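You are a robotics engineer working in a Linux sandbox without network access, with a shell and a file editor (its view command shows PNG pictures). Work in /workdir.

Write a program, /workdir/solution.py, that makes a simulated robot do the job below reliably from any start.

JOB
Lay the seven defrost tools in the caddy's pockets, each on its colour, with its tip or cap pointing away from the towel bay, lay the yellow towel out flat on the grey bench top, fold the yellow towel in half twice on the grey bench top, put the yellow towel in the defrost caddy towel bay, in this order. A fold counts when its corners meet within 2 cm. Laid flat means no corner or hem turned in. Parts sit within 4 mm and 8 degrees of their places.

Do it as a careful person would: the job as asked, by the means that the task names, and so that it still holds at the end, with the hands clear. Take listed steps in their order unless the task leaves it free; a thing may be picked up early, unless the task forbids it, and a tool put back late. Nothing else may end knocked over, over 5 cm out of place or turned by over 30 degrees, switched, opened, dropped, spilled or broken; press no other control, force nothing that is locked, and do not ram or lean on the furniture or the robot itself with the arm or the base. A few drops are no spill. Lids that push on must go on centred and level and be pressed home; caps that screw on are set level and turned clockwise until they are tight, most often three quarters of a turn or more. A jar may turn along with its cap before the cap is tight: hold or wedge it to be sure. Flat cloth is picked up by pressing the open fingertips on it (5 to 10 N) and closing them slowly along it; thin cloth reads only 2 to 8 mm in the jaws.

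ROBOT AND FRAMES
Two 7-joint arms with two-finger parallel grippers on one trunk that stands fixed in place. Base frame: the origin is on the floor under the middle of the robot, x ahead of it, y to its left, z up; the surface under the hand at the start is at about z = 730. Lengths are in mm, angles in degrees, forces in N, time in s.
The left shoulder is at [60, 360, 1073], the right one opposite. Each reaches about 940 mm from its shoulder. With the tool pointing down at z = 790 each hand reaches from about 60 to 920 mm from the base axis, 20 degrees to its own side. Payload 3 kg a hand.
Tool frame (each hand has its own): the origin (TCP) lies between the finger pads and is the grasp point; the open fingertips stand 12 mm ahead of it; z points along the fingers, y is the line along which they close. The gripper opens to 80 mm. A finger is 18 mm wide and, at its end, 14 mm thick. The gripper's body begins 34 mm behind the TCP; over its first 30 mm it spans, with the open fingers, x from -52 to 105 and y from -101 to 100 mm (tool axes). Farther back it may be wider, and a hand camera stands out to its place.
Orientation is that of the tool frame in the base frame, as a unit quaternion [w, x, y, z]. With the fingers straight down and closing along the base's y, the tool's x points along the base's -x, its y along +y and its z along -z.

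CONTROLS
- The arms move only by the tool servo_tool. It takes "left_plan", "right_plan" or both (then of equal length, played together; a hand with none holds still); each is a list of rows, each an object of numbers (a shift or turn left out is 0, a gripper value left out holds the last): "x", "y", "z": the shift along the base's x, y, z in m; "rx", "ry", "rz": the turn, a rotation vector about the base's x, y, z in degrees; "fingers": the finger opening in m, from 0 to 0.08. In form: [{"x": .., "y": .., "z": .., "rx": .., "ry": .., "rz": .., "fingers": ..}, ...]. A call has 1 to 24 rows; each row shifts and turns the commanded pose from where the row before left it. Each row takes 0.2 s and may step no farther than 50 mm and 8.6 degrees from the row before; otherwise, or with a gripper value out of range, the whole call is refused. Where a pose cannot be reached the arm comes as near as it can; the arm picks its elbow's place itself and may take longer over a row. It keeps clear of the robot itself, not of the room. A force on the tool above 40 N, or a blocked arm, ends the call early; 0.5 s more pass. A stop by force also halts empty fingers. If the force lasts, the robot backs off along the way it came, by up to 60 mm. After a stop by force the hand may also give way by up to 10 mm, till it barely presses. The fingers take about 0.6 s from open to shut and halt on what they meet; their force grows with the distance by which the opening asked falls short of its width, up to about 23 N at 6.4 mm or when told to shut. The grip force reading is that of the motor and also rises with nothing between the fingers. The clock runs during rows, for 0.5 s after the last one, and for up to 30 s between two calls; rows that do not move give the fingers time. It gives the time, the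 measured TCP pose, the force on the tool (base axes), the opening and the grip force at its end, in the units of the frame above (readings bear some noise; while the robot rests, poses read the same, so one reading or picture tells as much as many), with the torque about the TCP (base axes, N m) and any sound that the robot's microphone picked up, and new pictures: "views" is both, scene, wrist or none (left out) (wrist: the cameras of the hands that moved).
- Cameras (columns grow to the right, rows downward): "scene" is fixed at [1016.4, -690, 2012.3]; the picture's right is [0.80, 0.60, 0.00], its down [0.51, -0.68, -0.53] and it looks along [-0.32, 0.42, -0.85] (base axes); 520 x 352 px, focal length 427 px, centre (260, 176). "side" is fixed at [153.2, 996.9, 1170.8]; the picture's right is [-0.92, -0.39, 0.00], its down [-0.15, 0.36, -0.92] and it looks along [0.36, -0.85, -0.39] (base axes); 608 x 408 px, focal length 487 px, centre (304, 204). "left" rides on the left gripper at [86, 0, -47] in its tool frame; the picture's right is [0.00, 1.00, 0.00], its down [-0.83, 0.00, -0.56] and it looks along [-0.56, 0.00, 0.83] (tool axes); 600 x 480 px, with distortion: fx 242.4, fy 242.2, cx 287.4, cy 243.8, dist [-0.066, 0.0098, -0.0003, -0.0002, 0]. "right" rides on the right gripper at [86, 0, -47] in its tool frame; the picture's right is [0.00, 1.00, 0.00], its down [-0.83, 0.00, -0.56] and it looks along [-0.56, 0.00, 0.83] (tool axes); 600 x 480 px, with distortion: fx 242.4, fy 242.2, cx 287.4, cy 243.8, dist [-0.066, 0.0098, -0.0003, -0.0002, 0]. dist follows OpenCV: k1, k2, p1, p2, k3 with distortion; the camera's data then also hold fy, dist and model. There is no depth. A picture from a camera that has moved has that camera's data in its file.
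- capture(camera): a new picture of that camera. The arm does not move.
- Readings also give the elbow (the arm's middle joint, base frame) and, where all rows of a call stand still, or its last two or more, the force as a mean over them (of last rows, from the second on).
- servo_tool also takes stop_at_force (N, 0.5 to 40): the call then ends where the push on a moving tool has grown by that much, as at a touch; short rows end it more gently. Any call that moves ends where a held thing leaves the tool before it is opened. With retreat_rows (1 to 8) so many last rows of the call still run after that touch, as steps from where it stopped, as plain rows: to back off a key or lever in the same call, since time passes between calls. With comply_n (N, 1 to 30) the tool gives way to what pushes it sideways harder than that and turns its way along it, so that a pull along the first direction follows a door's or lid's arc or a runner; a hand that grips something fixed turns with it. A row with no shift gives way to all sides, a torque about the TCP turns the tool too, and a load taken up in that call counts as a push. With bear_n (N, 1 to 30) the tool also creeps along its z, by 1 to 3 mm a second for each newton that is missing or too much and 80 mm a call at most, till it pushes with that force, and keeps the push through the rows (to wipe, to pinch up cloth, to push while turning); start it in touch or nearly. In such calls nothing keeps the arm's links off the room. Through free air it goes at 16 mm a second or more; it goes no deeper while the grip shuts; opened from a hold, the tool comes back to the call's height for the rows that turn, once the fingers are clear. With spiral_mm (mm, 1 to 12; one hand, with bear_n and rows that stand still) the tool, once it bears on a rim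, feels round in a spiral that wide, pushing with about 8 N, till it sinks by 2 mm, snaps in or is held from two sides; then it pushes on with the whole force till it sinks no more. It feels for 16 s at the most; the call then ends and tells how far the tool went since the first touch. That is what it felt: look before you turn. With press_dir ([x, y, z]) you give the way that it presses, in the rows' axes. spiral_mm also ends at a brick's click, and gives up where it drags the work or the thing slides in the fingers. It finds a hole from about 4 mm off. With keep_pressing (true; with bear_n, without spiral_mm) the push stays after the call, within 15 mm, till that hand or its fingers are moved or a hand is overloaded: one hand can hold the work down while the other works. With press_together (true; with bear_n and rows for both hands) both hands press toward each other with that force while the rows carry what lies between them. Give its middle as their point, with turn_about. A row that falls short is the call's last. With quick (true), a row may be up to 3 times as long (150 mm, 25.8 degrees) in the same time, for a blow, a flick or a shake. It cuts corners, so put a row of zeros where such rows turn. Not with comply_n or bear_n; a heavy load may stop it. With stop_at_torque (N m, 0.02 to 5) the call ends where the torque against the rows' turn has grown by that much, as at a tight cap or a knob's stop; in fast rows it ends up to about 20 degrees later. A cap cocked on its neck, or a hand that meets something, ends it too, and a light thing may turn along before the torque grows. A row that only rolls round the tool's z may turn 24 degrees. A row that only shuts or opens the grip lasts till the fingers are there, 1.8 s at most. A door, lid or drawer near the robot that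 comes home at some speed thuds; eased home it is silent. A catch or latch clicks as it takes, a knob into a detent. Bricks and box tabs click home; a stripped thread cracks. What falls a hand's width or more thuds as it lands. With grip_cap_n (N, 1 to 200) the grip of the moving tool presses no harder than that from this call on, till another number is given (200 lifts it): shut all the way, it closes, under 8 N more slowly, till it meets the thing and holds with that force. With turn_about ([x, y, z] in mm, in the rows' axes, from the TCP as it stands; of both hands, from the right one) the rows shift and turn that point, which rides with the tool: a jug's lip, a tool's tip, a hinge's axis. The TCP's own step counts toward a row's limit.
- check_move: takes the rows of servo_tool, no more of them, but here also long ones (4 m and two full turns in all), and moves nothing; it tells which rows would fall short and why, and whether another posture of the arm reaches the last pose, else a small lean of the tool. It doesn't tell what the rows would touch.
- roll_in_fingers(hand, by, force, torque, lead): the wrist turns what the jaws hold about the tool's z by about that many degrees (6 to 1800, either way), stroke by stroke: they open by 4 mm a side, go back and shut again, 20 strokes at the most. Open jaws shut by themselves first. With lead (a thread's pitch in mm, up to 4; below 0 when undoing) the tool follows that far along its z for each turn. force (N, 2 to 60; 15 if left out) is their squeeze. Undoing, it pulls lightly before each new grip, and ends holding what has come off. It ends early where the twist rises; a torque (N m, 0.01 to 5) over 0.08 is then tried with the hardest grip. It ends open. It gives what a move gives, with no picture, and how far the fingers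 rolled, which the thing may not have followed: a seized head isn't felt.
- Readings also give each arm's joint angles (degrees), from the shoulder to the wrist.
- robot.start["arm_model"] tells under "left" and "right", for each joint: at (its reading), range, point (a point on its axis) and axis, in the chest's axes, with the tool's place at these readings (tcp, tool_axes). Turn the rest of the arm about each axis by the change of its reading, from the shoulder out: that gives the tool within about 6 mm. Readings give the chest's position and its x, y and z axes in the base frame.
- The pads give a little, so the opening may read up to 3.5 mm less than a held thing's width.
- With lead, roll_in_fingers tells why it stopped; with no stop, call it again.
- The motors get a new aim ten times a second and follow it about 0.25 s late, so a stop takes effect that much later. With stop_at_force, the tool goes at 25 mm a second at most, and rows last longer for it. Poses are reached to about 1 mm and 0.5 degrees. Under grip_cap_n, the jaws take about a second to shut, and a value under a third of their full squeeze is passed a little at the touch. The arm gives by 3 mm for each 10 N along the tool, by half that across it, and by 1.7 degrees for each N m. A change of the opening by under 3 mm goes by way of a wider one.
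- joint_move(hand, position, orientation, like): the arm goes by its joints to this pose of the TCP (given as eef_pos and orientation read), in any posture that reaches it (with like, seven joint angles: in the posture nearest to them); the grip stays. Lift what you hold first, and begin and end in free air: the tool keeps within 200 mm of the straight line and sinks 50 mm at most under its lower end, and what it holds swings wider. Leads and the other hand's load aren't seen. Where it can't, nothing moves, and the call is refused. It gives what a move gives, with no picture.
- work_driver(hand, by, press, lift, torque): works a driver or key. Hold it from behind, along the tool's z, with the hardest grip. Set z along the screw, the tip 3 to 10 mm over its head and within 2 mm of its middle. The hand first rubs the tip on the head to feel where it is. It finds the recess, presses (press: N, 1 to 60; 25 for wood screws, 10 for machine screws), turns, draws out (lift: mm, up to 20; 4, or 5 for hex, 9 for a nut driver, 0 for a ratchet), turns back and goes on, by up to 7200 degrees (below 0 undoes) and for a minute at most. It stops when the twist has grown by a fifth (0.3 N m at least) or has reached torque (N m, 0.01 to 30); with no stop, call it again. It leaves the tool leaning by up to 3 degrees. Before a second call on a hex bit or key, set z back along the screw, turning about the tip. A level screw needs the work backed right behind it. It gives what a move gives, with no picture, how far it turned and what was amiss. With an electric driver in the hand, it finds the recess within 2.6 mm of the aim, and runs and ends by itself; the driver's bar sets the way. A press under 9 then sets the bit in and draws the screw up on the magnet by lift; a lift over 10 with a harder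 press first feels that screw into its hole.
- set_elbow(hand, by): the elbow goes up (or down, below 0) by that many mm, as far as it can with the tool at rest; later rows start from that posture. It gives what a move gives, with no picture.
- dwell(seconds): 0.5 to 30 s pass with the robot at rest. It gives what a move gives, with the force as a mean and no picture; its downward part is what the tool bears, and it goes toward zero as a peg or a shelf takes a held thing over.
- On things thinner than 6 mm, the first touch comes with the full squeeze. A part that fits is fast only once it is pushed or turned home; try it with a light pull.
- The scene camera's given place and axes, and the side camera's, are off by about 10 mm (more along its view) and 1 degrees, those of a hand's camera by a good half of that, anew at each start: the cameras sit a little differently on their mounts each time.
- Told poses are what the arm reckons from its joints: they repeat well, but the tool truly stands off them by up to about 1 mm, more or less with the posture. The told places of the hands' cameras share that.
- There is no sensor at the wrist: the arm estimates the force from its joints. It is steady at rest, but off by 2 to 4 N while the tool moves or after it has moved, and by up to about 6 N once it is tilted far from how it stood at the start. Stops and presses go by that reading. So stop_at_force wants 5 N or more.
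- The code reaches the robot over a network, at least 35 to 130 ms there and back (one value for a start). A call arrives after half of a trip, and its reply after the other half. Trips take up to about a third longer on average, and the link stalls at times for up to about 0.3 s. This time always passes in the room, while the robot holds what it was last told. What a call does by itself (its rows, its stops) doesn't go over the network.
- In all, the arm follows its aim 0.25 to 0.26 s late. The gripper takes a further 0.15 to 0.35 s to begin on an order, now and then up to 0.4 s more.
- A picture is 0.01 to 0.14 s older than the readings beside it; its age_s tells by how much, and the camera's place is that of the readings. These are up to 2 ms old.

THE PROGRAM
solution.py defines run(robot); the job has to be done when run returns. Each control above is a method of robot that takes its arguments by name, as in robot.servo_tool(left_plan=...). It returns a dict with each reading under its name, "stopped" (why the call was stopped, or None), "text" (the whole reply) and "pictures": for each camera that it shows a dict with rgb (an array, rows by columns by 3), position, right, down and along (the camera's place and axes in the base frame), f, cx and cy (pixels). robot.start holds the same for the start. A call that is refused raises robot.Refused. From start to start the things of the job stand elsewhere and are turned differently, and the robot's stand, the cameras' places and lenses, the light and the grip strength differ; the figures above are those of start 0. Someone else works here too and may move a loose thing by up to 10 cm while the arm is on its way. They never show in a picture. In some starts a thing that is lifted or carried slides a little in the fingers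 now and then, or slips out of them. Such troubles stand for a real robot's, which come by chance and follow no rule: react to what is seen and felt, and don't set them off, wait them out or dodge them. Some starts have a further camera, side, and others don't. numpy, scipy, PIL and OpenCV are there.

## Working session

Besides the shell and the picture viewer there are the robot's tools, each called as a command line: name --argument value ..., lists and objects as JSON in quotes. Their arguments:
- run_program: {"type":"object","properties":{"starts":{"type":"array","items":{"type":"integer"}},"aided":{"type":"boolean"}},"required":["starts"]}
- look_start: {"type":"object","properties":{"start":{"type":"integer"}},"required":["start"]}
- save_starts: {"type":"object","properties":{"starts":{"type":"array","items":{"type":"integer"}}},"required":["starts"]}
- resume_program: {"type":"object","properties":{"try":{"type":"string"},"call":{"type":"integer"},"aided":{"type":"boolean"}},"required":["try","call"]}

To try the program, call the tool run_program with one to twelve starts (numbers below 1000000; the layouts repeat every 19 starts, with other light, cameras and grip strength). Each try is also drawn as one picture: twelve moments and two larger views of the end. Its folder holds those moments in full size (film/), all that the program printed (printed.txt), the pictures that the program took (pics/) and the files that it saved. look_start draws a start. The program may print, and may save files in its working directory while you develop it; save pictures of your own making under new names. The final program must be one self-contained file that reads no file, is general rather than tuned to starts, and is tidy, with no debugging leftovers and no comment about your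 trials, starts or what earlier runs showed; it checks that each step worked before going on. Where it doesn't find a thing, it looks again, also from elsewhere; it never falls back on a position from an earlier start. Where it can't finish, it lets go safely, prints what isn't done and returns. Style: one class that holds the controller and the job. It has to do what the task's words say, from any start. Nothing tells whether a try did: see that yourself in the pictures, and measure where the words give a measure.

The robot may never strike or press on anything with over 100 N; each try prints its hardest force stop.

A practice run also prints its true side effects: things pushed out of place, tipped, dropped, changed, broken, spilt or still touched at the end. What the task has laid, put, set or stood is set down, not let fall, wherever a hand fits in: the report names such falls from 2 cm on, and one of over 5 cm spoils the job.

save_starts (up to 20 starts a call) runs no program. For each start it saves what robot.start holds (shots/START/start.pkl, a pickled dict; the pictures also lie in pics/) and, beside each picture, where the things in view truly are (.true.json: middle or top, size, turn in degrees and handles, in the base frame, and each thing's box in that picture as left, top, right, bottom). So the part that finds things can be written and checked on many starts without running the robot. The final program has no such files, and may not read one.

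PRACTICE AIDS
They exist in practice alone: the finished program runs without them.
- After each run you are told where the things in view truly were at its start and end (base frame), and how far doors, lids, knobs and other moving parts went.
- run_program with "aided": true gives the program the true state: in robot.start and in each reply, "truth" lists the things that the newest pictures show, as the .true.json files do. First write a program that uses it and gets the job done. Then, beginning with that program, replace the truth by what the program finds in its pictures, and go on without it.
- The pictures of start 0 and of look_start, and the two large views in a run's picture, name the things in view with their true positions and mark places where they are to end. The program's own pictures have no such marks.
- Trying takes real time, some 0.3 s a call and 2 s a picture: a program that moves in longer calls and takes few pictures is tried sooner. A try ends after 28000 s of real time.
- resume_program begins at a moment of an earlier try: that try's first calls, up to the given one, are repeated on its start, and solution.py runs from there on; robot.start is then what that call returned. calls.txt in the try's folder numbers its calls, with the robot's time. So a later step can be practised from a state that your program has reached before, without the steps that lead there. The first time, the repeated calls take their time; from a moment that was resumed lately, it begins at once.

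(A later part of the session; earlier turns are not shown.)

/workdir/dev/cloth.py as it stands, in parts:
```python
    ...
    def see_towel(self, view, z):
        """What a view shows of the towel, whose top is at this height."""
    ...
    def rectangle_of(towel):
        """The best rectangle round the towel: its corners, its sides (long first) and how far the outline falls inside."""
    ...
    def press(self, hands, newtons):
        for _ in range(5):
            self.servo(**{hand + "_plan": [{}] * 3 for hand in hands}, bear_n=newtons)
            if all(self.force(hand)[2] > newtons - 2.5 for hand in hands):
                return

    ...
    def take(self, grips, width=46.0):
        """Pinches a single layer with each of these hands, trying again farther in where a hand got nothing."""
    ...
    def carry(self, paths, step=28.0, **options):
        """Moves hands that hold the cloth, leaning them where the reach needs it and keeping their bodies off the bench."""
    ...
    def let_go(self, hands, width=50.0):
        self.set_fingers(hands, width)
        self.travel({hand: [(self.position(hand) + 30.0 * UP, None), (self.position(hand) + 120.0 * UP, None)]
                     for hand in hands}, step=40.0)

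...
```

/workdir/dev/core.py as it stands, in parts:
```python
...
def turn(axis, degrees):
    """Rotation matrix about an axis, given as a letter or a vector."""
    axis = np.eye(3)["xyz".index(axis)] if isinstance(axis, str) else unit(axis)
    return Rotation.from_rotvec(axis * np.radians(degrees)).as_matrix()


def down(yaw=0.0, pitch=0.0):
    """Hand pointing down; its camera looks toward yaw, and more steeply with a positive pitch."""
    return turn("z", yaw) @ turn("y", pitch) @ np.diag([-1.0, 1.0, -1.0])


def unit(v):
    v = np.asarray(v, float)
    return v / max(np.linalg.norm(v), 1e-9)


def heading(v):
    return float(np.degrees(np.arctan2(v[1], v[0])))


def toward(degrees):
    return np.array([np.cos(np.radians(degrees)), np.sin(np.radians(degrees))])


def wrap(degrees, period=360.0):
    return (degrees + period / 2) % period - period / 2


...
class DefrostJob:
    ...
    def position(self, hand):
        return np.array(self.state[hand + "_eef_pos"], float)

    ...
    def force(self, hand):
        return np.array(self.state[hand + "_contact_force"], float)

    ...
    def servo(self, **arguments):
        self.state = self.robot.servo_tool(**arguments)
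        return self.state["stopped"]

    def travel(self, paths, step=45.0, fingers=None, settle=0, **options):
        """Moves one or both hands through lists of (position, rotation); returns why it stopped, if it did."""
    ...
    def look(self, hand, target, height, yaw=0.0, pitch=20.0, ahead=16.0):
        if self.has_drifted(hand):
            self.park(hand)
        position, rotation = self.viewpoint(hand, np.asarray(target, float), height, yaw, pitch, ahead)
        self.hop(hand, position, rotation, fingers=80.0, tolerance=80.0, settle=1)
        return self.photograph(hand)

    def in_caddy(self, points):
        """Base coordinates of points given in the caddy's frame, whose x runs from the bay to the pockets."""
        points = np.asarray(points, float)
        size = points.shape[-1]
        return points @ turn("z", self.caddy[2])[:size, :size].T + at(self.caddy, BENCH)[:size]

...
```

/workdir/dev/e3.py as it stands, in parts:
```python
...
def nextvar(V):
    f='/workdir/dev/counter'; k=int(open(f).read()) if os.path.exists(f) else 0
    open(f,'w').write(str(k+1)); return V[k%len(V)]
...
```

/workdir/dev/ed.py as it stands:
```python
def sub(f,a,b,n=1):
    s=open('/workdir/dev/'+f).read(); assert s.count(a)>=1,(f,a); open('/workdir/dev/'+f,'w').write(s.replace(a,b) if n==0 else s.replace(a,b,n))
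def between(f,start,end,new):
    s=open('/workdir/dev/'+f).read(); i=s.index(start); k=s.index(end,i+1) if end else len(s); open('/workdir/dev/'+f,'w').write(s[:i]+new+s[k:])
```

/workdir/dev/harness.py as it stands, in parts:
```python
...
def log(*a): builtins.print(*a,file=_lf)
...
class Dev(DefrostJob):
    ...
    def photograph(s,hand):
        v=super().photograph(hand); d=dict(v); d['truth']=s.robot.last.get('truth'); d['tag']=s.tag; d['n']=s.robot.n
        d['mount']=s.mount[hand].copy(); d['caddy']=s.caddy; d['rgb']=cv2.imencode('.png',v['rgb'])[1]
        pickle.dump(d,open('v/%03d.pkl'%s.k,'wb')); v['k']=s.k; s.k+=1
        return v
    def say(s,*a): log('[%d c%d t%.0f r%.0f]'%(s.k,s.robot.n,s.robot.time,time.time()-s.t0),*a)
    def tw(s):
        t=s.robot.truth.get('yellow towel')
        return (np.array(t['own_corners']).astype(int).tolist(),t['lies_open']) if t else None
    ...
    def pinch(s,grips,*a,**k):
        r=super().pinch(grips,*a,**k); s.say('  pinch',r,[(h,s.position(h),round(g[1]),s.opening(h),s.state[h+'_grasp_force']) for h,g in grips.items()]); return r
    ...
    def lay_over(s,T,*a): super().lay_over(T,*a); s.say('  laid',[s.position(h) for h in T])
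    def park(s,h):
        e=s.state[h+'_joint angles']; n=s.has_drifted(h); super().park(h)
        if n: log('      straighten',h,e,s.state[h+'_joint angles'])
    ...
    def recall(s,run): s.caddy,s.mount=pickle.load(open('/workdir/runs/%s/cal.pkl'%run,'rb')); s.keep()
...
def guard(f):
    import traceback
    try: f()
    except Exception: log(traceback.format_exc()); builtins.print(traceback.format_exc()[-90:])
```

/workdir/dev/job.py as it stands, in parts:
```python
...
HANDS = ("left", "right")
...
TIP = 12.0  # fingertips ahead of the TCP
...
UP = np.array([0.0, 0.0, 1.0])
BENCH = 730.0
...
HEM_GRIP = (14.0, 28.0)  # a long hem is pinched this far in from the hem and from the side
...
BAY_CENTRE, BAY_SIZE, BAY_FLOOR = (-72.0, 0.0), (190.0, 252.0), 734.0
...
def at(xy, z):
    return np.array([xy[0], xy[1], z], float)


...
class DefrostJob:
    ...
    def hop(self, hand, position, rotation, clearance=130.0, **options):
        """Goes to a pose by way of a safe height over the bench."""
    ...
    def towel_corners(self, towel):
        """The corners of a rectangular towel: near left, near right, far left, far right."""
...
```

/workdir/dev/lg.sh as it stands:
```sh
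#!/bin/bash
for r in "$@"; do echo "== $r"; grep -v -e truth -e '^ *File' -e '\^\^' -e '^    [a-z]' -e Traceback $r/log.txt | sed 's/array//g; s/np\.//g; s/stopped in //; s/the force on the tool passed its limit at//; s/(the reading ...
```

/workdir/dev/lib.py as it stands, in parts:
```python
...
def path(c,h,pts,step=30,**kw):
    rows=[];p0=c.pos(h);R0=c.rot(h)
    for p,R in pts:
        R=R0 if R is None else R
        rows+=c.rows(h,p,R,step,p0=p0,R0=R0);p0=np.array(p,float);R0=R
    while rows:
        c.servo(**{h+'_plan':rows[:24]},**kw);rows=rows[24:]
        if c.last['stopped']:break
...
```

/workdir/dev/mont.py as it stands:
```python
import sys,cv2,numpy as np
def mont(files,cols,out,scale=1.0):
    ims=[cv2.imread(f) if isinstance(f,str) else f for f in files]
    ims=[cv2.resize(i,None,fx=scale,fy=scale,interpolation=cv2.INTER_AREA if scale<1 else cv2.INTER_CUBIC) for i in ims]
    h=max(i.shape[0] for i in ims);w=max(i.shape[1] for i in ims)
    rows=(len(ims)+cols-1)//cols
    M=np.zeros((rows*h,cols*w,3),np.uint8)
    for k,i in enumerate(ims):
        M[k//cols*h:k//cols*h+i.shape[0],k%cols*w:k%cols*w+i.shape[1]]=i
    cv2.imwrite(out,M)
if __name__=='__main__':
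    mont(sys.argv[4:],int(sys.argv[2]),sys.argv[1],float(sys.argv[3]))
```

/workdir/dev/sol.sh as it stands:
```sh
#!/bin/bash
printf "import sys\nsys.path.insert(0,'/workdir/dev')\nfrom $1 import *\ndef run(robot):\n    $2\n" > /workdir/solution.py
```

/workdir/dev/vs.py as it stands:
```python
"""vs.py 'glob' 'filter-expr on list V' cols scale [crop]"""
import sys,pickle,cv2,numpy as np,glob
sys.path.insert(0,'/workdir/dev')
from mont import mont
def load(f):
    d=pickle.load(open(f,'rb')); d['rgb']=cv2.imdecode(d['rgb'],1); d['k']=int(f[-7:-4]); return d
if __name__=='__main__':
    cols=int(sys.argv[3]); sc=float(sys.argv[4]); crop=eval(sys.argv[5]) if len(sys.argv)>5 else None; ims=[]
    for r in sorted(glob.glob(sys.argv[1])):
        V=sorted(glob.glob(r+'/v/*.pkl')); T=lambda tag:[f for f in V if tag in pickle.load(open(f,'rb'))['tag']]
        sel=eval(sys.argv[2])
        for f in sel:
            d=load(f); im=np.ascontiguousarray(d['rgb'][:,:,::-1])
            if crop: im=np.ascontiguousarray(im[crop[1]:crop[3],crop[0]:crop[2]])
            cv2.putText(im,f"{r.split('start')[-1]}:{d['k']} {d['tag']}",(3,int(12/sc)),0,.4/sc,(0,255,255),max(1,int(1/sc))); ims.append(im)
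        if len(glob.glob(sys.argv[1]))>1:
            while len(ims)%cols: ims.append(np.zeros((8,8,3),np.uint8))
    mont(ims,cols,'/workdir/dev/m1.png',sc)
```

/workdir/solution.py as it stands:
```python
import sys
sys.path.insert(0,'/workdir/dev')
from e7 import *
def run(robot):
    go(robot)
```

View /workdir/dev/m1.png

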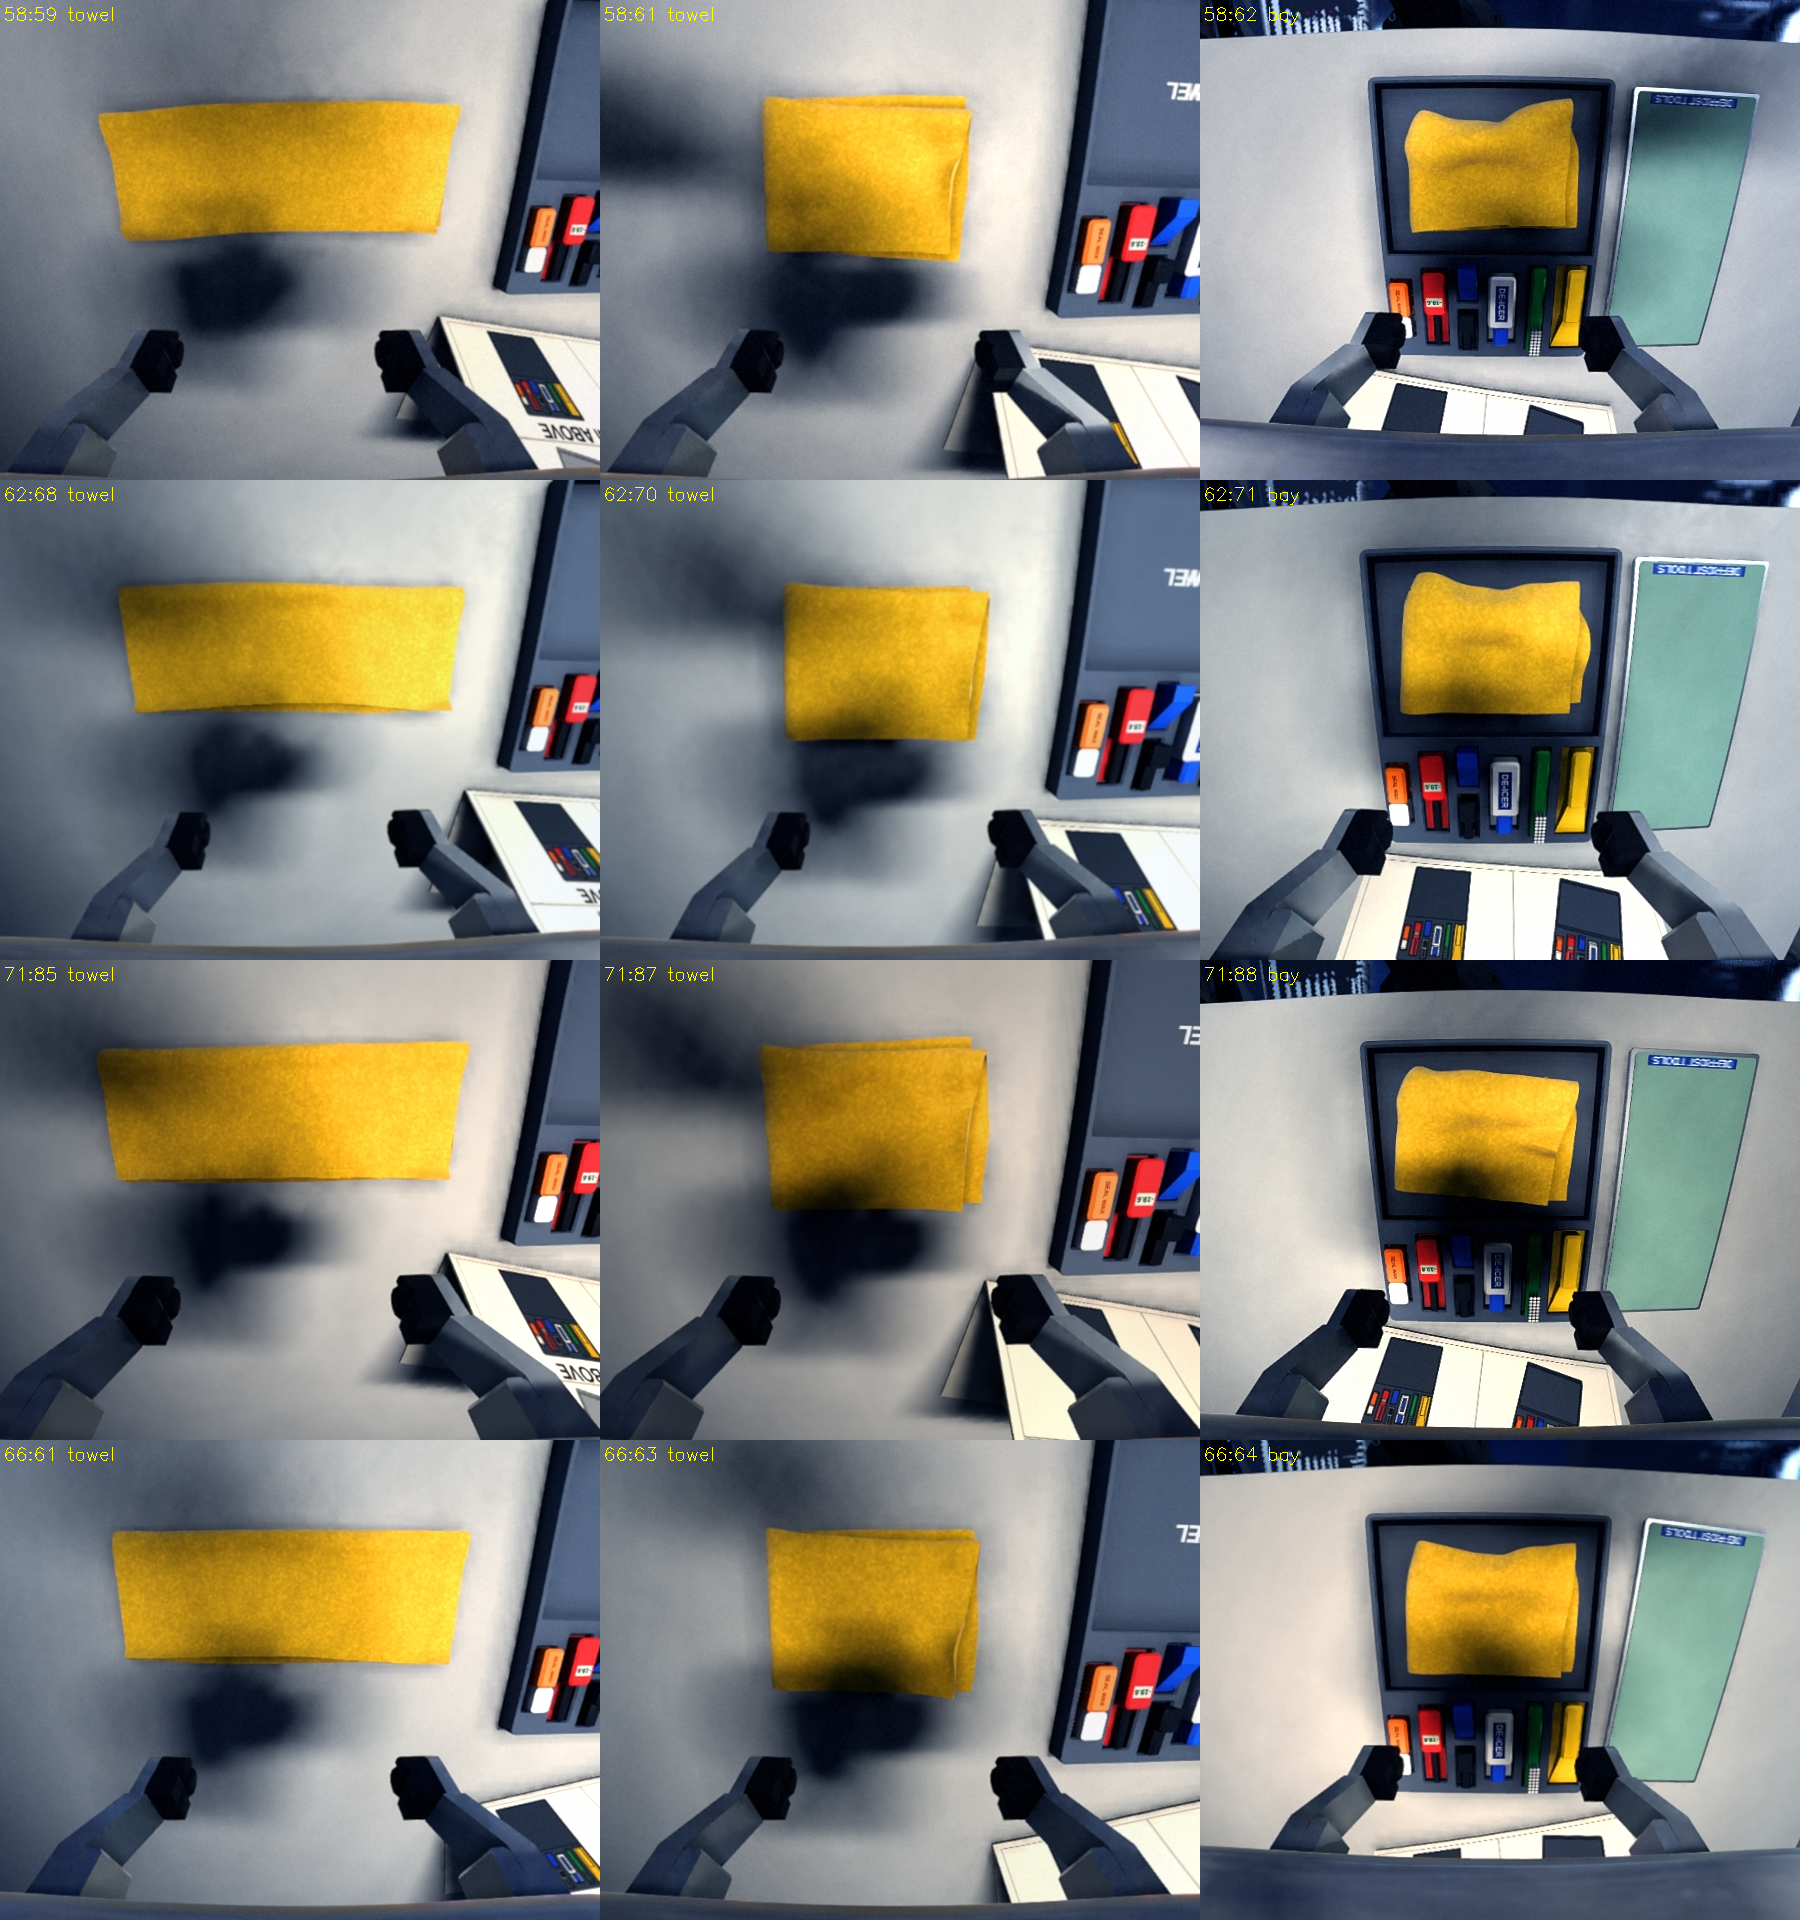

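```bash
cd /workdir; for r in runs/031_*; do echo "== $r"; awk '/FLAT/{f=1} /With the towel/{f=0; print} f&&/pinch|FOLD2|STOP/' $r/log.txt | sed 's/array//g; s/np\.//g; s/  */ /g; s/^\[[0-9]* \(c[0-9]*\)[^]]*\]/\1/; s/fault.*gap/gap/' | grep -v "left.*right" | cut -c1-110; done 2>&1 | head -120
```

```text
== runs/031_start57
c308 pinch [] [('right', ([ 556.1, -437.8, 757. ]), 2, 6.1, 35.5)]
c319 pinch [] [('right', ([ 557.5, -462.4, 754.2]), 6, 7.6, 28.4)]
c326 FOLD2 [210.1 166. ] gap 34 [[1, -1, 9], [8, 1, 15], [20, -27, 21]] 
c334 pinch [] [('left', ([ 519.9, -196.4, 755.6]), -90, 10.1, 37.1)]
c340 FOLD2 [208.6 166.9] gap 34 [[1, -1, 8], [8, 0, 14], [21, -27, 22]] 
With the towel: the left hand did not get to its place.
c466 pinch [] [('right', ([ 550.9, -439.6, 756. ]), 1, 6.1, 16.3)]
c477 pinch [] [('right', ([ 551.4, -460.7, 755. ]), 5, 9.7, 38.6)]
c484 FOLD2 [205.6 152.6] gap 40 [[-1, -6, 12], [5, -9, 17], [6, -40, 27]] 
c492 pinch [] [('left', ([ 520.8, -197.3, 756.1]), -88, 9.9, 42.2)]
c498 FOLD2 [204. 153.] gap 38 [[-1, -6, 11], [4, -8, 16], [8, -37, 26]] 
With the towel: the left hand did not get to its place.
c647 pinch [] [('right', ([ 572.7, -442.3, 756.2]), 5, 8.8, 42.0)]
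c656 FOLD2 [199.7 151.7] gap 16 [[2, -3, 10], [9, 4, 18], [-3, -6, 27]] 
c664 pinch [] [('left', ([ 529.6, -175.6, 757.4]), -89, 15.3, 37.1)]
c671 FOLD2 bay [204. 148.] gap 12 [[-8, 2, 10], [-2, 7, 18], [-12, 0, 24]] [-10. 0.]
== runs/031_start58
c281 pinch [] [('right', ([ 571.2, -445. , 756.1]), 4, 7.7, 35.6)]
c290 FOLD2 [201.9 159.1] gap 20 [[11, -12, 7], [20, -2, 17], [12, -13, 20]] 
c298 pinch [] [('left', ([ 530.6, -181.9, 756.1]), -92, 14.3, 35.3)]
c305 FOLD2 bay [205.7 146. ] gap 15 [[-1, 2, 7], [4, 10, 17], [2, -5, 20]] [-7. 4.]
== runs/031_start60
c490 pinch [] [('right', ([ 648.1, -431.1, 756. ]), 1, 9.3, 21.3)]
c497 FOLD2 [207.9 153.5] gap 18 [[-2, -1, 6], [0, 10, 11], [4, -8, 22]] 
c505 pinch [] [('left', ([ 615.8, -166.2, 755.8]), -88, 15.7, 24.8)]
c511 FOLD2 bay [212.1 150.9] gap 24 [[-6, 7, 5], [-7, 23, 10], [1, 8, 17]] [-9. 3.]
== runs/031_start61
c409 pinch [] [('right', ([ 661.5, -429. , 754.5]), 10, 6.7, 25.2)]
c416 FOLD2 [207.7 165. ] gap 27 [[7, 0, 5], [25, 11, 10], [9, 6, 20]] 
c424 pinch [] [('left', ([ 626.8, -156.5, 758.2]), -92, 16.8, 25.7)]
c430 FOLD2 bay [208.6 144.4] gap 24 [[-1, 5, 5], [17, 17, 11], [10, 7, 19]] [1. 3.]
== runs/031_start62
c436 pinch [] [('right', ([ 565.2, -434.4, 757.2]), 1, 8.7, 29.3)]
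c443 FOLD2 [207.8 156.2] gap 16 [[3, 0, 8], [11, 12, 17], [9, -1, 27]] 
c451 pinch [] [('left', ([ 534. , -164.2, 756.7]), -91, 15.9, 31.4)]
c458 FOLD2 bay [212.1 154.3] gap 29 [[-11, 11, 4], [-8, 28, 7], [2, 11, 22]] [-2. 4.]
== runs/031_start64
c310 pinch [] [('right', ([ 557.2, -491.6, 757.5]), 1, 8.6, 27.6)]
c317 FOLD2 [209.2 156.7] gap 14 [[-1, -2, 6], [3, 9, 10], [8, -4, 18]] 
c325 pinch [] [('left', ([ 529.2, -227.1, 756.4]), -91, 16.8, 27.9)]
c333 FOLD2 bay [210.9 146.6] gap 25 [[-11, 2, 7], [-12, 22, 10], [-12, 13, 20]] [-5. 0.]
== runs/031_start66
c334 pinch [] [('right', ([ 594.4, -388.3, 757.4]), -1, 8.4, 29.5)]
c341 FOLD2 [209.1 160.8] gap 21 [[7, -5, 6], [11, 9, 11], [15, -12, 26]] 
c349 pinch [] [('left', ([ 567.1, -131.8, 756.6]), -91, 16.0, 23.7)]
c355 FOLD2 bay [207.1 154.8] gap 17 [[-4, 2, 6], [-1, 16, 11], [4, 0, 21]] [-2. 5.]
== runs/031_start68
c316 pinch [] [('right', ([ 639.5, -439.7, 754.9]), -1, 5.0, 37.7)]
c327 pinch [] [('right', ([ 636.7, -457. , 753.6]), 2, 7.6, 28.9)]
c334 FOLD2 [204. 154.5] gap 31 [[6, -9, 7], [14, -5, 14], [9, -30, 19]] 
c342 pinch [] [('left', ([ 613.4, -201.7, 756.7]), -90, 11.9, 38.0)]
c349 FOLD2 bay [189.7 156.5] gap 36 [[15, 23, 2], [-7, 12, 2], [23, -8, 12]] [14. 4.]
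With the towel: the corners do not meet after fold 2.
c453 pinch [] [('right', ([ 642. , -435.6, 756.2]), -2, 7.9, 35.8)]
c460 FOLD2 [208.5 158.5] gap 19 [[8, -6, 6], [18, 5, 12], [17, -5, 19]] 
c468 pinch [] [('left', ([ 615.8, -168.1, 756.1]), -93, 15.5, 31.1)]
c475 FOLD2 bay [209.4 146.8] gap 15 [[-4, 4, 4], [4, 14, 14], [4, 1, 21]] [ 3. -5.]
== runs/031_start69
c429 pinch [] [('right', ([ 564.4, -484.5, 757.2]), 0, 8.8, 29.6)]
c438 FOLD2 [199.6 154. ] gap 13 [[1, -1, 6], [9, 2, 15], [7, -11, 21]] 
c446 pinch [] [('left', ([ 534.6, -224.3, 756.6]), -89, 16.1, 36.1)]
With the towel: the towel does not lie within the bay.
With the towel: the right hand did not get to its place.
c595 pinch [] [('right', ([ 563.6, -485.6, 756.7]), 0, 8.8, 29.2)]
c602 FOLD2 [203.1 153. ] gap 16 [[-2, 3, 5], [-1, 7, 12], [3, -8, 21]] 
c610 pinch [] [('left', ([ 531.7, -225.9, 756.4]), -88, 15.4, 33.8)]
c617 FOLD2 bay [200.2 151. ] gap 25 [[-10, 13, 5], [-10, 23, 11], [-7, 10, 19]] [-7. 2.]
== runs/031_start71
c329 pinch [] [('right', ([ 548.5, -428.7, 756.8]), 5, 8.2, 40.6)]
c336 FOLD2 [208.1 163.6] gap 23 [[5, -9, 8], [8, 13, 15], [18, -8, 24]] 
c344 pinch [] [('left', ([ 527.9, -166.7, 755.8]), -88, 12.5, 39.6)]
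With the towel: the towel does not lie within the bay.
c512 pinch [] [('right', ([ 558.1, -435.4, 756.6]), 1, 8.2, 29.4)]
c519 FOLD2 [211.4 159.1] gap 24 [[7, -5, 5], [9, 17, 14], [16, -6, 24]] 
c527 pinch [] [('left', ([ 527.3, -167.8, 757. ]), -89, 16.2, 41.6)]
c534 FOLD2 bay [210.8 145.6] gap 32 [[-4, 5, 6], [4, 32, 9], [7, 6, 23]] [-3. 1.]
== runs/031_start72
c265 pinch [] [('right', ([ 634.6, -438. , 754.4]), 4, 7.1, 15.5)]
c272 FOLD2 [207. 163.4] gap 18 [[0, -5, 10], [6, 0, 18], [5, -17, 22]] 
c280 pinch [] [('left', ([ 610.8, -188.3, 754.7]), -87, 15.1, 17.3)]
c286 FOLD2 bay [205. 165.9] gap 40 [[-5, 14, 7], [2, 19, 16], [23, -14, 19]] [8. 2.]
With the towel: the corners do not meet after fold 2.
c390 pinch [] [('right', ([ 661.7, -439.2, 753.5]), 6, 12.0, 16.9)]
c397 FOLD2 [195. 160.5] gap 16 [[3, -7, 7], [16, -4, 15], [2, -10, 21]] 
c405 pinch [] [('left', ([ 617.5, -173.9, 756.9]), -88, 19.5, 18.5)]
c411 FOLD2 bay [201.4 147.6] gap 14 [[-7, 4, 4], [-4, 10, 10], [-13, 5, 16]] [-3. 3.]
== runs/031_start74
c332 pinch [] [('right', ([ 599.6, -489.3, 754.8]), 4, 9.6, 20.5)]
c339 FOLD2 [205.5 155. ] gap 13 [[4, -5, 9], [11, 5, 17], [8, -8, 28]] 
c347 pinch [] [('left', ([ 571.8, -220.1, 755.2]), -91, 16.2, 20.8)]
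c353 FOLD2 bay [208.3 149.9] gap 23 [[10, 3, 7], [17, 16, 13], [21, 2, 24]] [-7. 4.]
```

```bash
cd /workdir/dev; sed -n '/^def nextvar/,$p' e3.py | head -12; cat > e8.py <<'E'
from harness import *
from e3 import nextvar
class Y(Dev):
    def offs(s):
        c=np.array(s.tw()[0]); ext=np.ptp(c[:,1])
        if ext>200:
            c=c[np.argsort(-c[:,1])]; return [(p[np.argmax(p[:,2])]-p[np.argmin(p[:,2])]).tolist() for p in (c[:2],c[2:])]
        if not hasattr(s,'order'): s.order=np.argsort(c[:,2])
        c=c[s.order]; return 'gap %.0f'%max(np.linalg.norm((p-q)[:2]) for p in c for q in c),c[0].tolist(),(c[1:]-c[0]).tolist()
    def snap(s,tag,hand=None):
        if hand: s.tag=tag; s.photograph(hand)
        else: s.robot.capture(camera='scene')
        s.say('SNAP',tag,s.offs())
    def find_towel(s,e,*a,**k):
        s.tag='towel'; t=DefrostJob.find_towel(s,e,*a,**k); b,sd,f=s.rectangle_of(t); s.say('SEEN',sd,'fault %.0f'%f,s.offs() if t['share']<.7 else ''); return t
    def f1(s,towel,sh=0.,b=30.,wide=2.):
        corners=s.towel_corners(towel); grips,targets={},{}
        for index,hand in enumerate(HANDS):
            near,far=corners[index],corners[2+index]
            way,along,far_along=unit(far-near),unit(corners[1-index]-near),unit(corners[3-index]-far)
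            grips[hand]=(near+HEM_GRIP[0]*way+HEM_GRIP[1]*along,heading(along),way)
            targets[hand]=(far-b*way+(HEM_GRIP[1]-wide)*far_along+sh*unit(corners[2]-corners[3]),heading(far_along),far)
        s.hop("right",at(grips["right"][0],BENCH+150.),down(grips["right"][1]),tolerance=60.)
        s.take(grips,44.); s.lay_over(targets,1,14.); s.park("left")
        return s.find_towel((corners.mean(0)+corners[2:].mean(0))/2,300.,2)
    def f2(s,t,a=22.,b=40.,w=56.,n=12.,roll=7.,inn=65.,dx=-6.):
        c=s.towel_corners(t); l=unit(c[2]-c[3]); x=toward(heading(l)-90)
        s.pinch({'right':(c[3]-inn*x+a*l,heading(x),l)},w,2,n,roll)
        s.lay_over({'right':(c[2]-(inn-dx)*x-b*l,heading(x),c[2])},2,20.)
        return s.find_towel((c.mean(0)+c[[0,2]].mean(0))/2,260.,4)
    def frame(s,t):
        c=s.towel_corners(t); b,_,_=s.rectangle_of(t); yaw=wrap(heading(b[1]-b[0]),90.); return b.mean(0),yaw
    def stroke(s,t,a,b,z=None,n=4.,hand='right',yaw=0.,w=0.):
        m,y=s.frame(t); R=turn('z',y)[:2,:2]; a,b=m+R@np.array(a,float),m+R@np.array(b,float)
        s.hop(hand,at(a,BENCH+70),down(yaw),fingers=w)
        if z is None:
            s.travel({hand:[(at(a,BENCH+TIP+20),None)]},step=15.); s.press([hand],n); z0=s.position(hand)[2]
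            s.travel({hand:[(at(b,z0),None)]},step=8.,bear_n=n)
        else:
            s.travel({hand:[(at(a,BENCH+TIP+z),None)]},step=15.,settle=1); s.travel({hand:[(at(b,BENCH+TIP+z),None)]},step=8.)
        s.say('  stroke end',s.position(hand),s.force(hand))
        s.travel({hand:[(s.position(hand)+60*UP,None)]},step=20.); s.snap('stroked')
    def tr(s,t,g=(30.,55.),out=-125.,tip=(-75.,-100.),w=60.,n=24.,low=30.,dest=None,short=5.,n3=0.):
        m,y=s.frame(t); R=turn('z',y)[:2,:2]; g=np.array(g,float); tip=np.array(tip,float); hang=np.linalg.norm(tip-g); d=unit(tip-g)
        yaw=wrap(out+90,180.); s.park('right')
        s.pinch({'left':(m+R@g,yaw+y,toward(out+y))},w,4,n); s.snap('pinched')
        c=s.in_caddy(BAY_CENTRE)[:2] if dest is None else np.array(dest,float); floor=BAY_FLOOR if dest is None else BENCH
        first,end,Q=c+tip-short*d,c+g,down(yaw); p=m+R@g
        s.carry({'left':[(at(p+.3*hang*(R@d),BENCH+30+.6*hang),down(yaw+y)),(at(p+.6*hang*(R@d),BENCH+hang+75),down(yaw+y)),(at(first,BENCH+hang+75),Q)]},settle=2)
        s.snap('hang')
        s.carry({'left':[(at(first,floor+hang+12),Q),(at(first+.55*(end-first),floor+low+.5*(hang-low)),Q),(at(end,floor+low+8),Q),(at(end,floor+low),Q)]},step=18.)
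        s.snap('down')
        if n3: s.press(['left'],n3); s.servo(left_plan=[{'fingers':x} for x in (.03,.05,.07)],bear_n=n3)
        s.let_go(['left'],70.); s.tag='bay'; t=s.see_towel(s.look('left',c,280.),floor+12); b,sd,f=s.rectangle_of(t); m,y=s.frame(t)
        s.say('LANDED',sd,'fault %.0f yaw %.0f'%(f,y),m-c,s.offs()); return t
def go(robot,code,run='017_start18'):
    j=Y(robot); j.recall(run); code=nextvar(code) if isinstance(code,list) else code; log('CODE',code)
    guard(lambda:exec(code,{'j':j,'np':np}))
E
./sol.sh e8 "go(robot,'t=j.find_towel((520,-180)); t=j.f1(t,sh=9.); t=j.f2(t); j.tr(t)')"
```

```text
def nextvar(V):
    f='/workdir/dev/counter'; k=int(open(f).read()) if os.path.exists(f) else 0
    open(f,'w').write(str(k+1)); return V[k%len(V)]
class Y(X):
    def grab(s,grips,w,layers,n,roll=0.,keep=0.,steps=2,unroll=0.):
        poses={}
        for h,(xy,yaw,inw) in grips.items():
            p=at(xy,BENCH+TIP+CLOTH*layers+3); R=turn(np.cross(at(inw,0),UP),roll)@down(yaw)
            p=p-at(R[:2,2]*TIP,0)
            poses[h]=(p,s.within_reach(h,p,R,most=16.)); s.hop(h,p+40*UP,poses[h][1],clearance=150.,fingers=w)
        s.follow({h:[(p+16*UP,None)] for h,(p,_) in poses.items()},step=25.)
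        s.travel({h:[p] for h,p in poses.items()},step=5.,stop_at_force=8.)
```

resume_program --try "017_start18" --call 104 --aided true

```text
start 18: the program ran to its end; ended at 339 s after 50 calls; force stops 0; side effects: none; picture: runs/032_start18/film.png
truly, at the start (base frame, mm): frost scraper middle [649.0, 404.0, 748.0], turned 73.0 degrees; seal brush middle [331.0, 458.0, 745.0], turned -2.0 degrees; de-icer spray middle [413.0, 455.0, 749.0], turned -141.0 degrees; drain bung middle [659.0, 499.0, 749.0], turned 27.0 degrees; door wedge middle [583.0, 582.0, 742.0], turned -105.0 degrees; probe thermometer middle [412.0, 618.0, 740.0], turned -76.0 degrees; seal wax stick middle [503.0, 465.0, 748.0], turned 0.0 degrees; yellow towel middle [718.0, -285.0, 758.0], its own corners [[677.0, -190.0, 736.0], [720.0, -312.0, 733.0], [732.0, -424.0, 733.0], [674.0, -233.0, 758.0]], 20% lying open; grey bench top top [725.0, -225.0, 730.0], turned -90.0 degrees; defrost caddy towel bay top [463.0, 220.0, 734.0], turned -90.0 degrees; defrost caddy middle [535.0, 220.0, 742.0], turned -90.0 degrees; tool board middle [535.0, 465.0, 734.0], turned -90.0 degrees; leaflet middle [895.0, 169.0, 863.0], turned -103.0 degrees
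truly, at the end (base frame, mm): frost scraper middle [649.0, 404.0, 748.0], turned 73.0 degrees; seal brush middle [331.0, 458.0, 745.0], turned -2.0 degrees; de-icer spray middle [413.0, 455.0, 749.0], turned -141.0 degrees; drain bung middle [659.0, 499.0, 749.0], turned 27.0 degrees; door wedge middle [583.0, 582.0, 742.0], turned -105.0 degrees; probe thermometer middle [412.0, 618.0, 740.0], turned -76.0 degrees; seal wax stick middle [503.0, 465.0, 748.0], turned 0.0 degrees; yellow towel middle [460.0, 196.0, 751.0], its own corners [[527.0, 281.0, 737.0], [510.0, 251.0, 737.0], [388.0, 68.0, 743.0], [521.0, 306.0, 742.0]], 28% lying open; grey bench top top [725.0, -225.0, 730.0], turned -90.0 degrees; defrost caddy towel bay top [463.0, 220.0, 734.0], turned -90.0 degrees; defrost caddy middle [535.0, 220.0, 742.0], turned -90.0 degrees; tool board middle [535.0, 465.0, 734.0], turned -90.0 degrees; leaflet middle [895.0, 169.0, 863.0], turned -103.0 degrees
```

```bash
cd /workdir; r=$(ls -d runs/* | tail -1); W=190 dev/lg.sh $r
```

```text
== runs/032_start18
CODE t=j.find_towel((520,-180)); t=j.f1(t,sh=9.); t=j.f2(t); j.tr(t)
[1 c2 t0 r4] SEEN [401.6 301.4] fault 7 
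[1 c11 t262 r65] pinch [] [('left', ([373.5, -34.9, 756.2]), -90, 4.5, 37.8), ('right', ([ 375.5, -375.8, 756.9]), 90, 4.5, 38.0)]
[2 c13 t0 r84] shift left [654.3 -2.5] [-10.8 -6.9] [[517, -393, 819], [510, -6, 820], [634, -7, 742], [639, -403, 733]]
[3 c14 t0 r88] shift right [ 658.7 -403. ] [-17.9 0.9] [[517, -393, 819], [511, -6, 820], [634, -7, 742], [639, -403, 733]]
[3 c17 t271 r117] laid [([613.5, -26.5, 874.8]), ([ 610.8, -367.8, 874.4])]
[4 c20 t0 r130] SEEN [415.5 151.5] fault 11 [[-1, 2, 14], [0, 15, 13]]
[4 c26 t288 r161] pinch [] [('right', ([ 582.5, -379.5, 755.7]), 1, 6.8, 29.4)]
[5 c28 t0 r185] shift right [642. 2.8] [ 11.4 -16.1] [[637, -190, 880], [639, -26, 750], [641, -28, 736], [604, -227, 849]]
[5 c31 t301 r244] laid [([582.5, -54.8, 882.6])]
[6 c33 t0 r249] SEEN [207. 154.] fault 11 ('gap 9', [641, -21, 733], [[3, 3, 6], [3, 8, 11], [2, 3, 21]])
[6 c41 t319 r316] pinch [] [('left', ([605.6, -56.1, 756.9]), -35, 9.5, 34.6)]
[6 c42 t0 r317] SNAP pinched ('gap 8', [626, -42, 732], [[3, 2, 3], [3, 7, 7], [2, 2, 10]])
[6 c44 t0 r351] SNAP hang ('gap 59', [410, 82, 733], [[11, 38, 205], [15, 50, 213], [0, 59, 229]])
[6 c46 t0 r386] SNAP down [[-13, 11, 7], [-122, -182, 5]]
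[7 c50 t0 r434] LANDED [265. 158.8] fault 37 yaw -11 [ -4.4 -33.1] [[-6, 25, 5], [-122, -183, 6]]
```

```bash
cd /workdir; sed -n '1,2p;30,36p;134,140p' runs/032_start18/calls.txt; wc -l runs/032_start18/calls.txt; cd dev; python3 - <<'E'
from ed import *
sub('e8.py',"short=5.,n3=0.):","short=5.,n3=0.,roll=0.,extra=0.):")
sub('e8.py',"w,4,n); s.snap('pinched')","w,4,n,roll); s.snap('pinched')")
sub('e8.py',"c+g,down(yaw); p=m+R@g","c+g-extra*d,down(yaw); p=m+R@g")
sub('e8.py',"        s.snap('down')\n","        s.snap('down','left')\n")
sub('e8.py',"        s.snap('hang')\n","        s.snap('hang'); s.tag='hang'; s.photograph('left')\n")
sub('e8.py',"ext=np.ptp(c[:,1])","ext=np.ptp(c[:,1])*(not hasattr(s,'order'))")
E
rm -f counter; cat > /workdir/solution.py <<'E'
import sys
sys.path.insert(0,'/workdir/dev')
from e8 import *
T='t=j.find_towel((570,-120),260.,4); '
def run(robot):
    go(robot,[T+'j.tr(t,g=(0,55),out=-90,tip=(0,-100),short=-20)',
              T+'j.tr(t,g=(0,80),out=-90,tip=(0,-100),short=-20,roll=8.,n=20.)',
              T+'j.tr(t,g=(0,72),out=0,tip=(0,-100),short=-20)'])
E
```

```text
1 2.1 s servo_tool
2 4.0 s servo_tool
30 52.7 s servo_tool
31 53.9 s servo_tool
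32 55.1 s servo_tool
33 61.9 s servo_tool
34 63.1 s servo_tool
35 68.5 s servo_tool
36 70.5 s servo_tool
134 299.8 s servo_tool
135 301.2 s servo_tool
136 302.8 s servo_tool
137 302.9 s capture
138 305.9 s servo_tool
139 309.5 s servo_tool
140 310.3 s servo_tool
154 runs/032_start18/calls.txt
```

resume_program --try "032_start18" --call 137 --aided true

```text
start 18: the program ran to its end; ended at 334 s after 20 calls; force stops 0; side effects: none; picture: runs/033_start18/film.png
truly, at the start (base frame, mm): frost scraper middle [649.0, 404.0, 748.0], turned 73.0 degrees; seal brush middle [331.0, 458.0, 745.0], turned -2.0 degrees; de-icer spray middle [413.0, 455.0, 749.0], turned -141.0 degrees; drain bung middle [659.0, 499.0, 749.0], turned 27.0 degrees; door wedge middle [583.0, 582.0, 742.0], turned -105.0 degrees; probe thermometer middle [412.0, 618.0, 740.0], turned -76.0 degrees; seal wax stick middle [503.0, 465.0, 748.0], turned 0.0 degrees; yellow towel middle [718.0, -285.0, 758.0], its own corners [[677.0, -190.0, 736.0], [720.0, -312.0, 733.0], [732.0, -424.0, 733.0], [674.0, -233.0, 758.0]], 20% lying open; grey bench top top [725.0, -225.0, 730.0], turned -90.0 degrees; defrost caddy towel bay top [463.0, 220.0, 734.0], turned -90.0 degrees; defrost caddy middle [535.0, 220.0, 742.0], turned -90.0 degrees; tool board middle [535.0, 465.0, 734.0], turned -90.0 degrees; leaflet middle [895.0, 169.0, 863.0], turned -103.0 degrees
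truly, at the end (base frame, mm): frost scraper middle [649.0, 404.0, 748.0], turned 73.0 degrees; seal brush middle [331.0, 458.0, 745.0], turned -2.0 degrees; de-icer spray middle [413.0, 455.0, 749.0], turned -141.0 degrees; drain bung middle [659.0, 499.0, 749.0], turned 27.0 degrees; door wedge middle [583.0, 582.0, 742.0], turned -105.0 degrees; probe thermometer middle [412.0, 618.0, 740.0], turned -76.0 degrees; seal wax stick middle [503.0, 465.0, 748.0], turned 0.0 degrees; yellow towel middle [454.0, 232.0, 750.0], its own corners [[516.0, 297.0, 737.0], [525.0, 293.0, 737.0], [527.0, 285.0, 737.0], [533.0, 314.0, 754.0]], 23% lying open; grey bench top top [725.0, -225.0, 730.0], turned -90.0 degrees; defrost caddy towel bay top [463.0, 220.0, 734.0], turned -90.0 degrees; defrost caddy middle [535.0, 220.0, 742.0], turned -90.0 degrees; tool board middle [535.0, 465.0, 734.0], turned -90.0 degrees; leaflet middle [895.0, 169.0, 863.0], turned -103.0 degrees
```

resume_program --try "032_start18" --call 137 --aided true

```text
start 18: the program ran to its end; ended at 334 s after 20 calls; force stops 0; side effects: none; picture: runs/034_start18/film.png
truly, at the start (base frame, mm): frost scraper middle [649.0, 404.0, 748.0], turned 73.0 degrees; seal brush middle [331.0, 458.0, 745.0], turned -2.0 degrees; de-icer spray middle [413.0, 455.0, 749.0], turned -141.0 degrees; drain bung middle [659.0, 499.0, 749.0], turned 27.0 degrees; door wedge middle [583.0, 582.0, 742.0], turned -105.0 degrees; probe thermometer middle [412.0, 618.0, 740.0], turned -76.0 degrees; seal wax stick middle [503.0, 465.0, 748.0], turned 0.0 degrees; yellow towel middle [718.0, -285.0, 758.0], its own corners [[677.0, -190.0, 736.0], [720.0, -312.0, 733.0],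 [732.0, -424.0, 733.0], [674.0, -233.0, 758.0]], 20% lying open; grey bench top top [725.0, -225.0, 730.0], turned -90.0 degrees; defrost caddy towel bay top [463.0, 220.0, 734.0], turned -90.0 degrees; defrost caddy middle [535.0, 220.0, 742.0], turned -90.0 degrees; tool board middle [535.0, 465.0, 734.0], turned -90.0 degrees; leaflet middle [895.0, 169.0, 863.0], turned -103.0 degrees
truly, at the end (base frame, mm): frost scraper middle [649.0, 404.0, 748.0], turned 73.0 degrees; seal brush middle [331.0, 458.0, 745.0], turned -2.0 degrees; de-icer spray middle [413.0, 455.0, 749.0], turned -141.0 degrees; drain bung middle [659.0, 499.0, 749.0], turned 27.0 degrees; door wedge middle [583.0, 582.0, 742.0], turned -105.0 degrees; probe thermometer middle [412.0, 618.0, 740.0], turned -76.0 degrees; seal wax stick middle [503.0, 465.0, 748.0], turned 0.0 degrees; yellow towel middle [458.0, 227.0, 749.0], its own corners [[525.0, 328.0, 746.0], [530.0, 318.0, 742.0], [526.0, 304.0, 737.0], [526.0, 318.0, 759.0]], 25% lying open; grey bench top top [725.0, -225.0, 730.0], turned -90.0 degrees; defrost caddy towel bay top [463.0, 221.0, 734.0], turned -90.0 degrees; defrost caddy middle [535.0, 221.0, 742.0], turned -90.0 degrees; tool board middle [535.0, 465.0, 734.0], turned -90.0 degrees; leaflet middle [895.0, 169.0, 863.0], turned -103.0 degrees
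```

resume_program --try "032_start18" --call 137 --aided true

```text
start 18: the program ran to its end; ended at 338 s after 20 calls; force stops 0; side effects: none; picture: runs/035_start18/film.png
truly, at the start (base frame, mm): frost scraper middle [649.0, 404.0, 748.0], turned 73.0 degrees; seal brush middle [331.0, 458.0, 745.0], turned -2.0 degrees; de-icer spray middle [413.0, 455.0, 749.0], turned -141.0 degrees; drain bung middle [659.0, 499.0, 749.0], turned 27.0 degrees; door wedge middle [583.0, 582.0, 742.0], turned -105.0 degrees; probe thermometer middle [412.0, 618.0, 740.0], turned -76.0 degrees; seal wax stick middle [503.0, 465.0, 748.0], turned 0.0 degrees; yellow towel middle [718.0, -285.0, 758.0], its own corners [[677.0, -190.0, 736.0], [720.0, -312.0, 733.0], [732.0, -424.0, 733.0], [674.0, -233.0, 758.0]], 20% lying open; grey bench top top [725.0, -225.0, 730.0], turned -90.0 degrees; defrost caddy towel bay top [463.0, 220.0, 734.0], turned -90.0 degrees; defrost caddy middle [535.0, 220.0, 742.0], turned -90.0 degrees; tool board middle [535.0, 465.0, 734.0], turned -90.0 degrees; leaflet middle [895.0, 169.0, 863.0], turned -103.0 degrees
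truly, at the end (base frame, mm): frost scraper middle [649.0, 404.0, 748.0], turned 73.0 degrees; seal brush middle [331.0, 458.0, 745.0], turned -2.0 degrees; de-icer spray middle [413.0, 455.0, 749.0], turned -141.0 degrees; drain bung middle [659.0, 499.0, 749.0], turned 27.0 degrees; door wedge middle [583.0, 582.0, 742.0], turned -105.0 degrees; probe thermometer middle [412.0, 618.0, 740.0], turned -76.0 degrees; seal wax stick middle [503.0, 465.0, 748.0], turned 0.0 degrees; yellow towel middle [467.0, 221.0, 752.0], its own corners [[516.0, 320.0, 737.0], [509.0, 274.0, 737.0], [489.0, 260.0, 736.0], [523.0, 313.0, 740.0]], 23% lying open; grey bench top top [725.0, -225.0, 730.0], turned -90.0 degrees; defrost caddy towel bay top [463.0, 220.0, 734.0], turned -90.0 degrees; defrost caddy middle [535.0, 220.0, 742.0], turned -90.0 degrees; tool board middle [535.0, 465.0, 734.0], turned -90.0 degrees; leaflet middle [895.0, 169.0, 863.0], turned -103.0 degrees
```

```bash
cd /workdir; W=190 dev/lg.sh runs/03[3-5]*; python3 dev/vs.py 'runs/03[3-5]*' "V[:4]" 4 0.7
```

```text
== runs/033_start18
CODE t=j.find_towel((570,-120),260.,4); j.tr(t,g=(0,55),out=-90,tip=(0,-100),short=-20)
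[1 c2 t0 r3] SEEN [207. 153.] fault 10 ('gap 9', [641, -21, 733], [[3, 3, 6], [3, 8, 11], [2, 3, 21]])
[1 c10 t319 r59] pinch [] [('left', ([575.3, -54.8, 756.5]), 0, 16.5, 34.3)]
[1 c11 t0 r61] SNAP pinched ('gap 22', [635, -26, 734], [[-5, 13, 0], [-13, 18, 3], [-9, 16, 11]])
[1 c13 t0 r93] SNAP hang ('gap 24', [526, 113, 909], [[-2, 14, -2], [-11, 21, 2], [-6, 21, 16]])
[3 c16 t0 r123] SNAP down ('gap 28', [527, 284, 737], [[-2, 9, -1], [-11, 13, -1], [-4, 28, 10]])
[4 c20 t0 r148] LANDED [208. 160.7] fault 26 yaw -9 [-9.5 15.3] ('gap 30', [527, 285, 737], [[-2, 8, 0], [-11, 12, 0], [6, 29, 17]])
== runs/034_start18
CODE t=j.find_towel((570,-120),260.,4); j.tr(t,g=(0,80),out=-90,tip=(0,-100),short=-20,roll=8.,n=20.)
[1 c2 t0 r3] SEEN [207. 153.] fault 9 ('gap 9', [641, -21, 733], [[3, 3, 6], [3, 8, 11], [2, 3, 21]])
[1 c10 t319 r42] pinch [] [('left', ([575.1, -31. , 754.8]), 0, 13.8, 30.0)]
[1 c11 t0 r44] SNAP pinched ('gap 9', [630, -3, 733], [[4, 2, 19], [4, -2, 39], [3, -7, 42]])
[1 c13 t0 r68] SNAP hang ('gap 35', [519, 132, 955], [[3, 3, 24], [-4, 4, 39], [14, -26, 39]])
[3 c16 t0 r97] SNAP down ('gap 22', [526, 303, 737], [[2, 15, 15], [-2, 22, 41], [4, 15, 43]])
[4 c20 t0 r116] LANDED [211.5 159.9] fault 17 yaw -2 [-5.4 8.2] ('gap 24', [526, 304, 737], [[4, 14, 5], [-1, 24, 9], [0, 14, 22]])
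== runs/035_start18
CODE t=j.find_towel((570,-120),260.,4); j.tr(t,g=(0,72),out=0,tip=(0,-100),short=-20)
[1 c2 t0 r4] SEEN [207. 153.] fault 9 ('gap 9', [641, -21, 733], [[3, 3, 6], [3, 8, 11], [2, 3, 21]])
[1 c10 t320 r57] pinch [] [('left', ([575.6, -39.2, 757.6]), -90, 15.8, 35.7)]
[1 c11 t0 r58] SNAP pinched ('gap 10', [628, -23, 733], [[2, 2, 10], [-4, 9, 15], [-8, 2, 23]])
[1 c13 t0 r83] SNAP hang ('gap 29', [474, 117, 893], [[5, -2, 7], [16, 14, 27], [28, 8, 39]])
[3 c16 t0 r109] SNAP down ('gap 62', [489, 259, 736], [[15, 11, 0], [22, 58, 1], [23, 53, 7]])
[4 c20 t0 r132] LANDED [210.5 160.5] fault 36 yaw 0 [7.3 7.8] ('gap 66', [489, 260, 736], [[20, 14, 1], [27, 60, 1], [34, 53, 4]])
```

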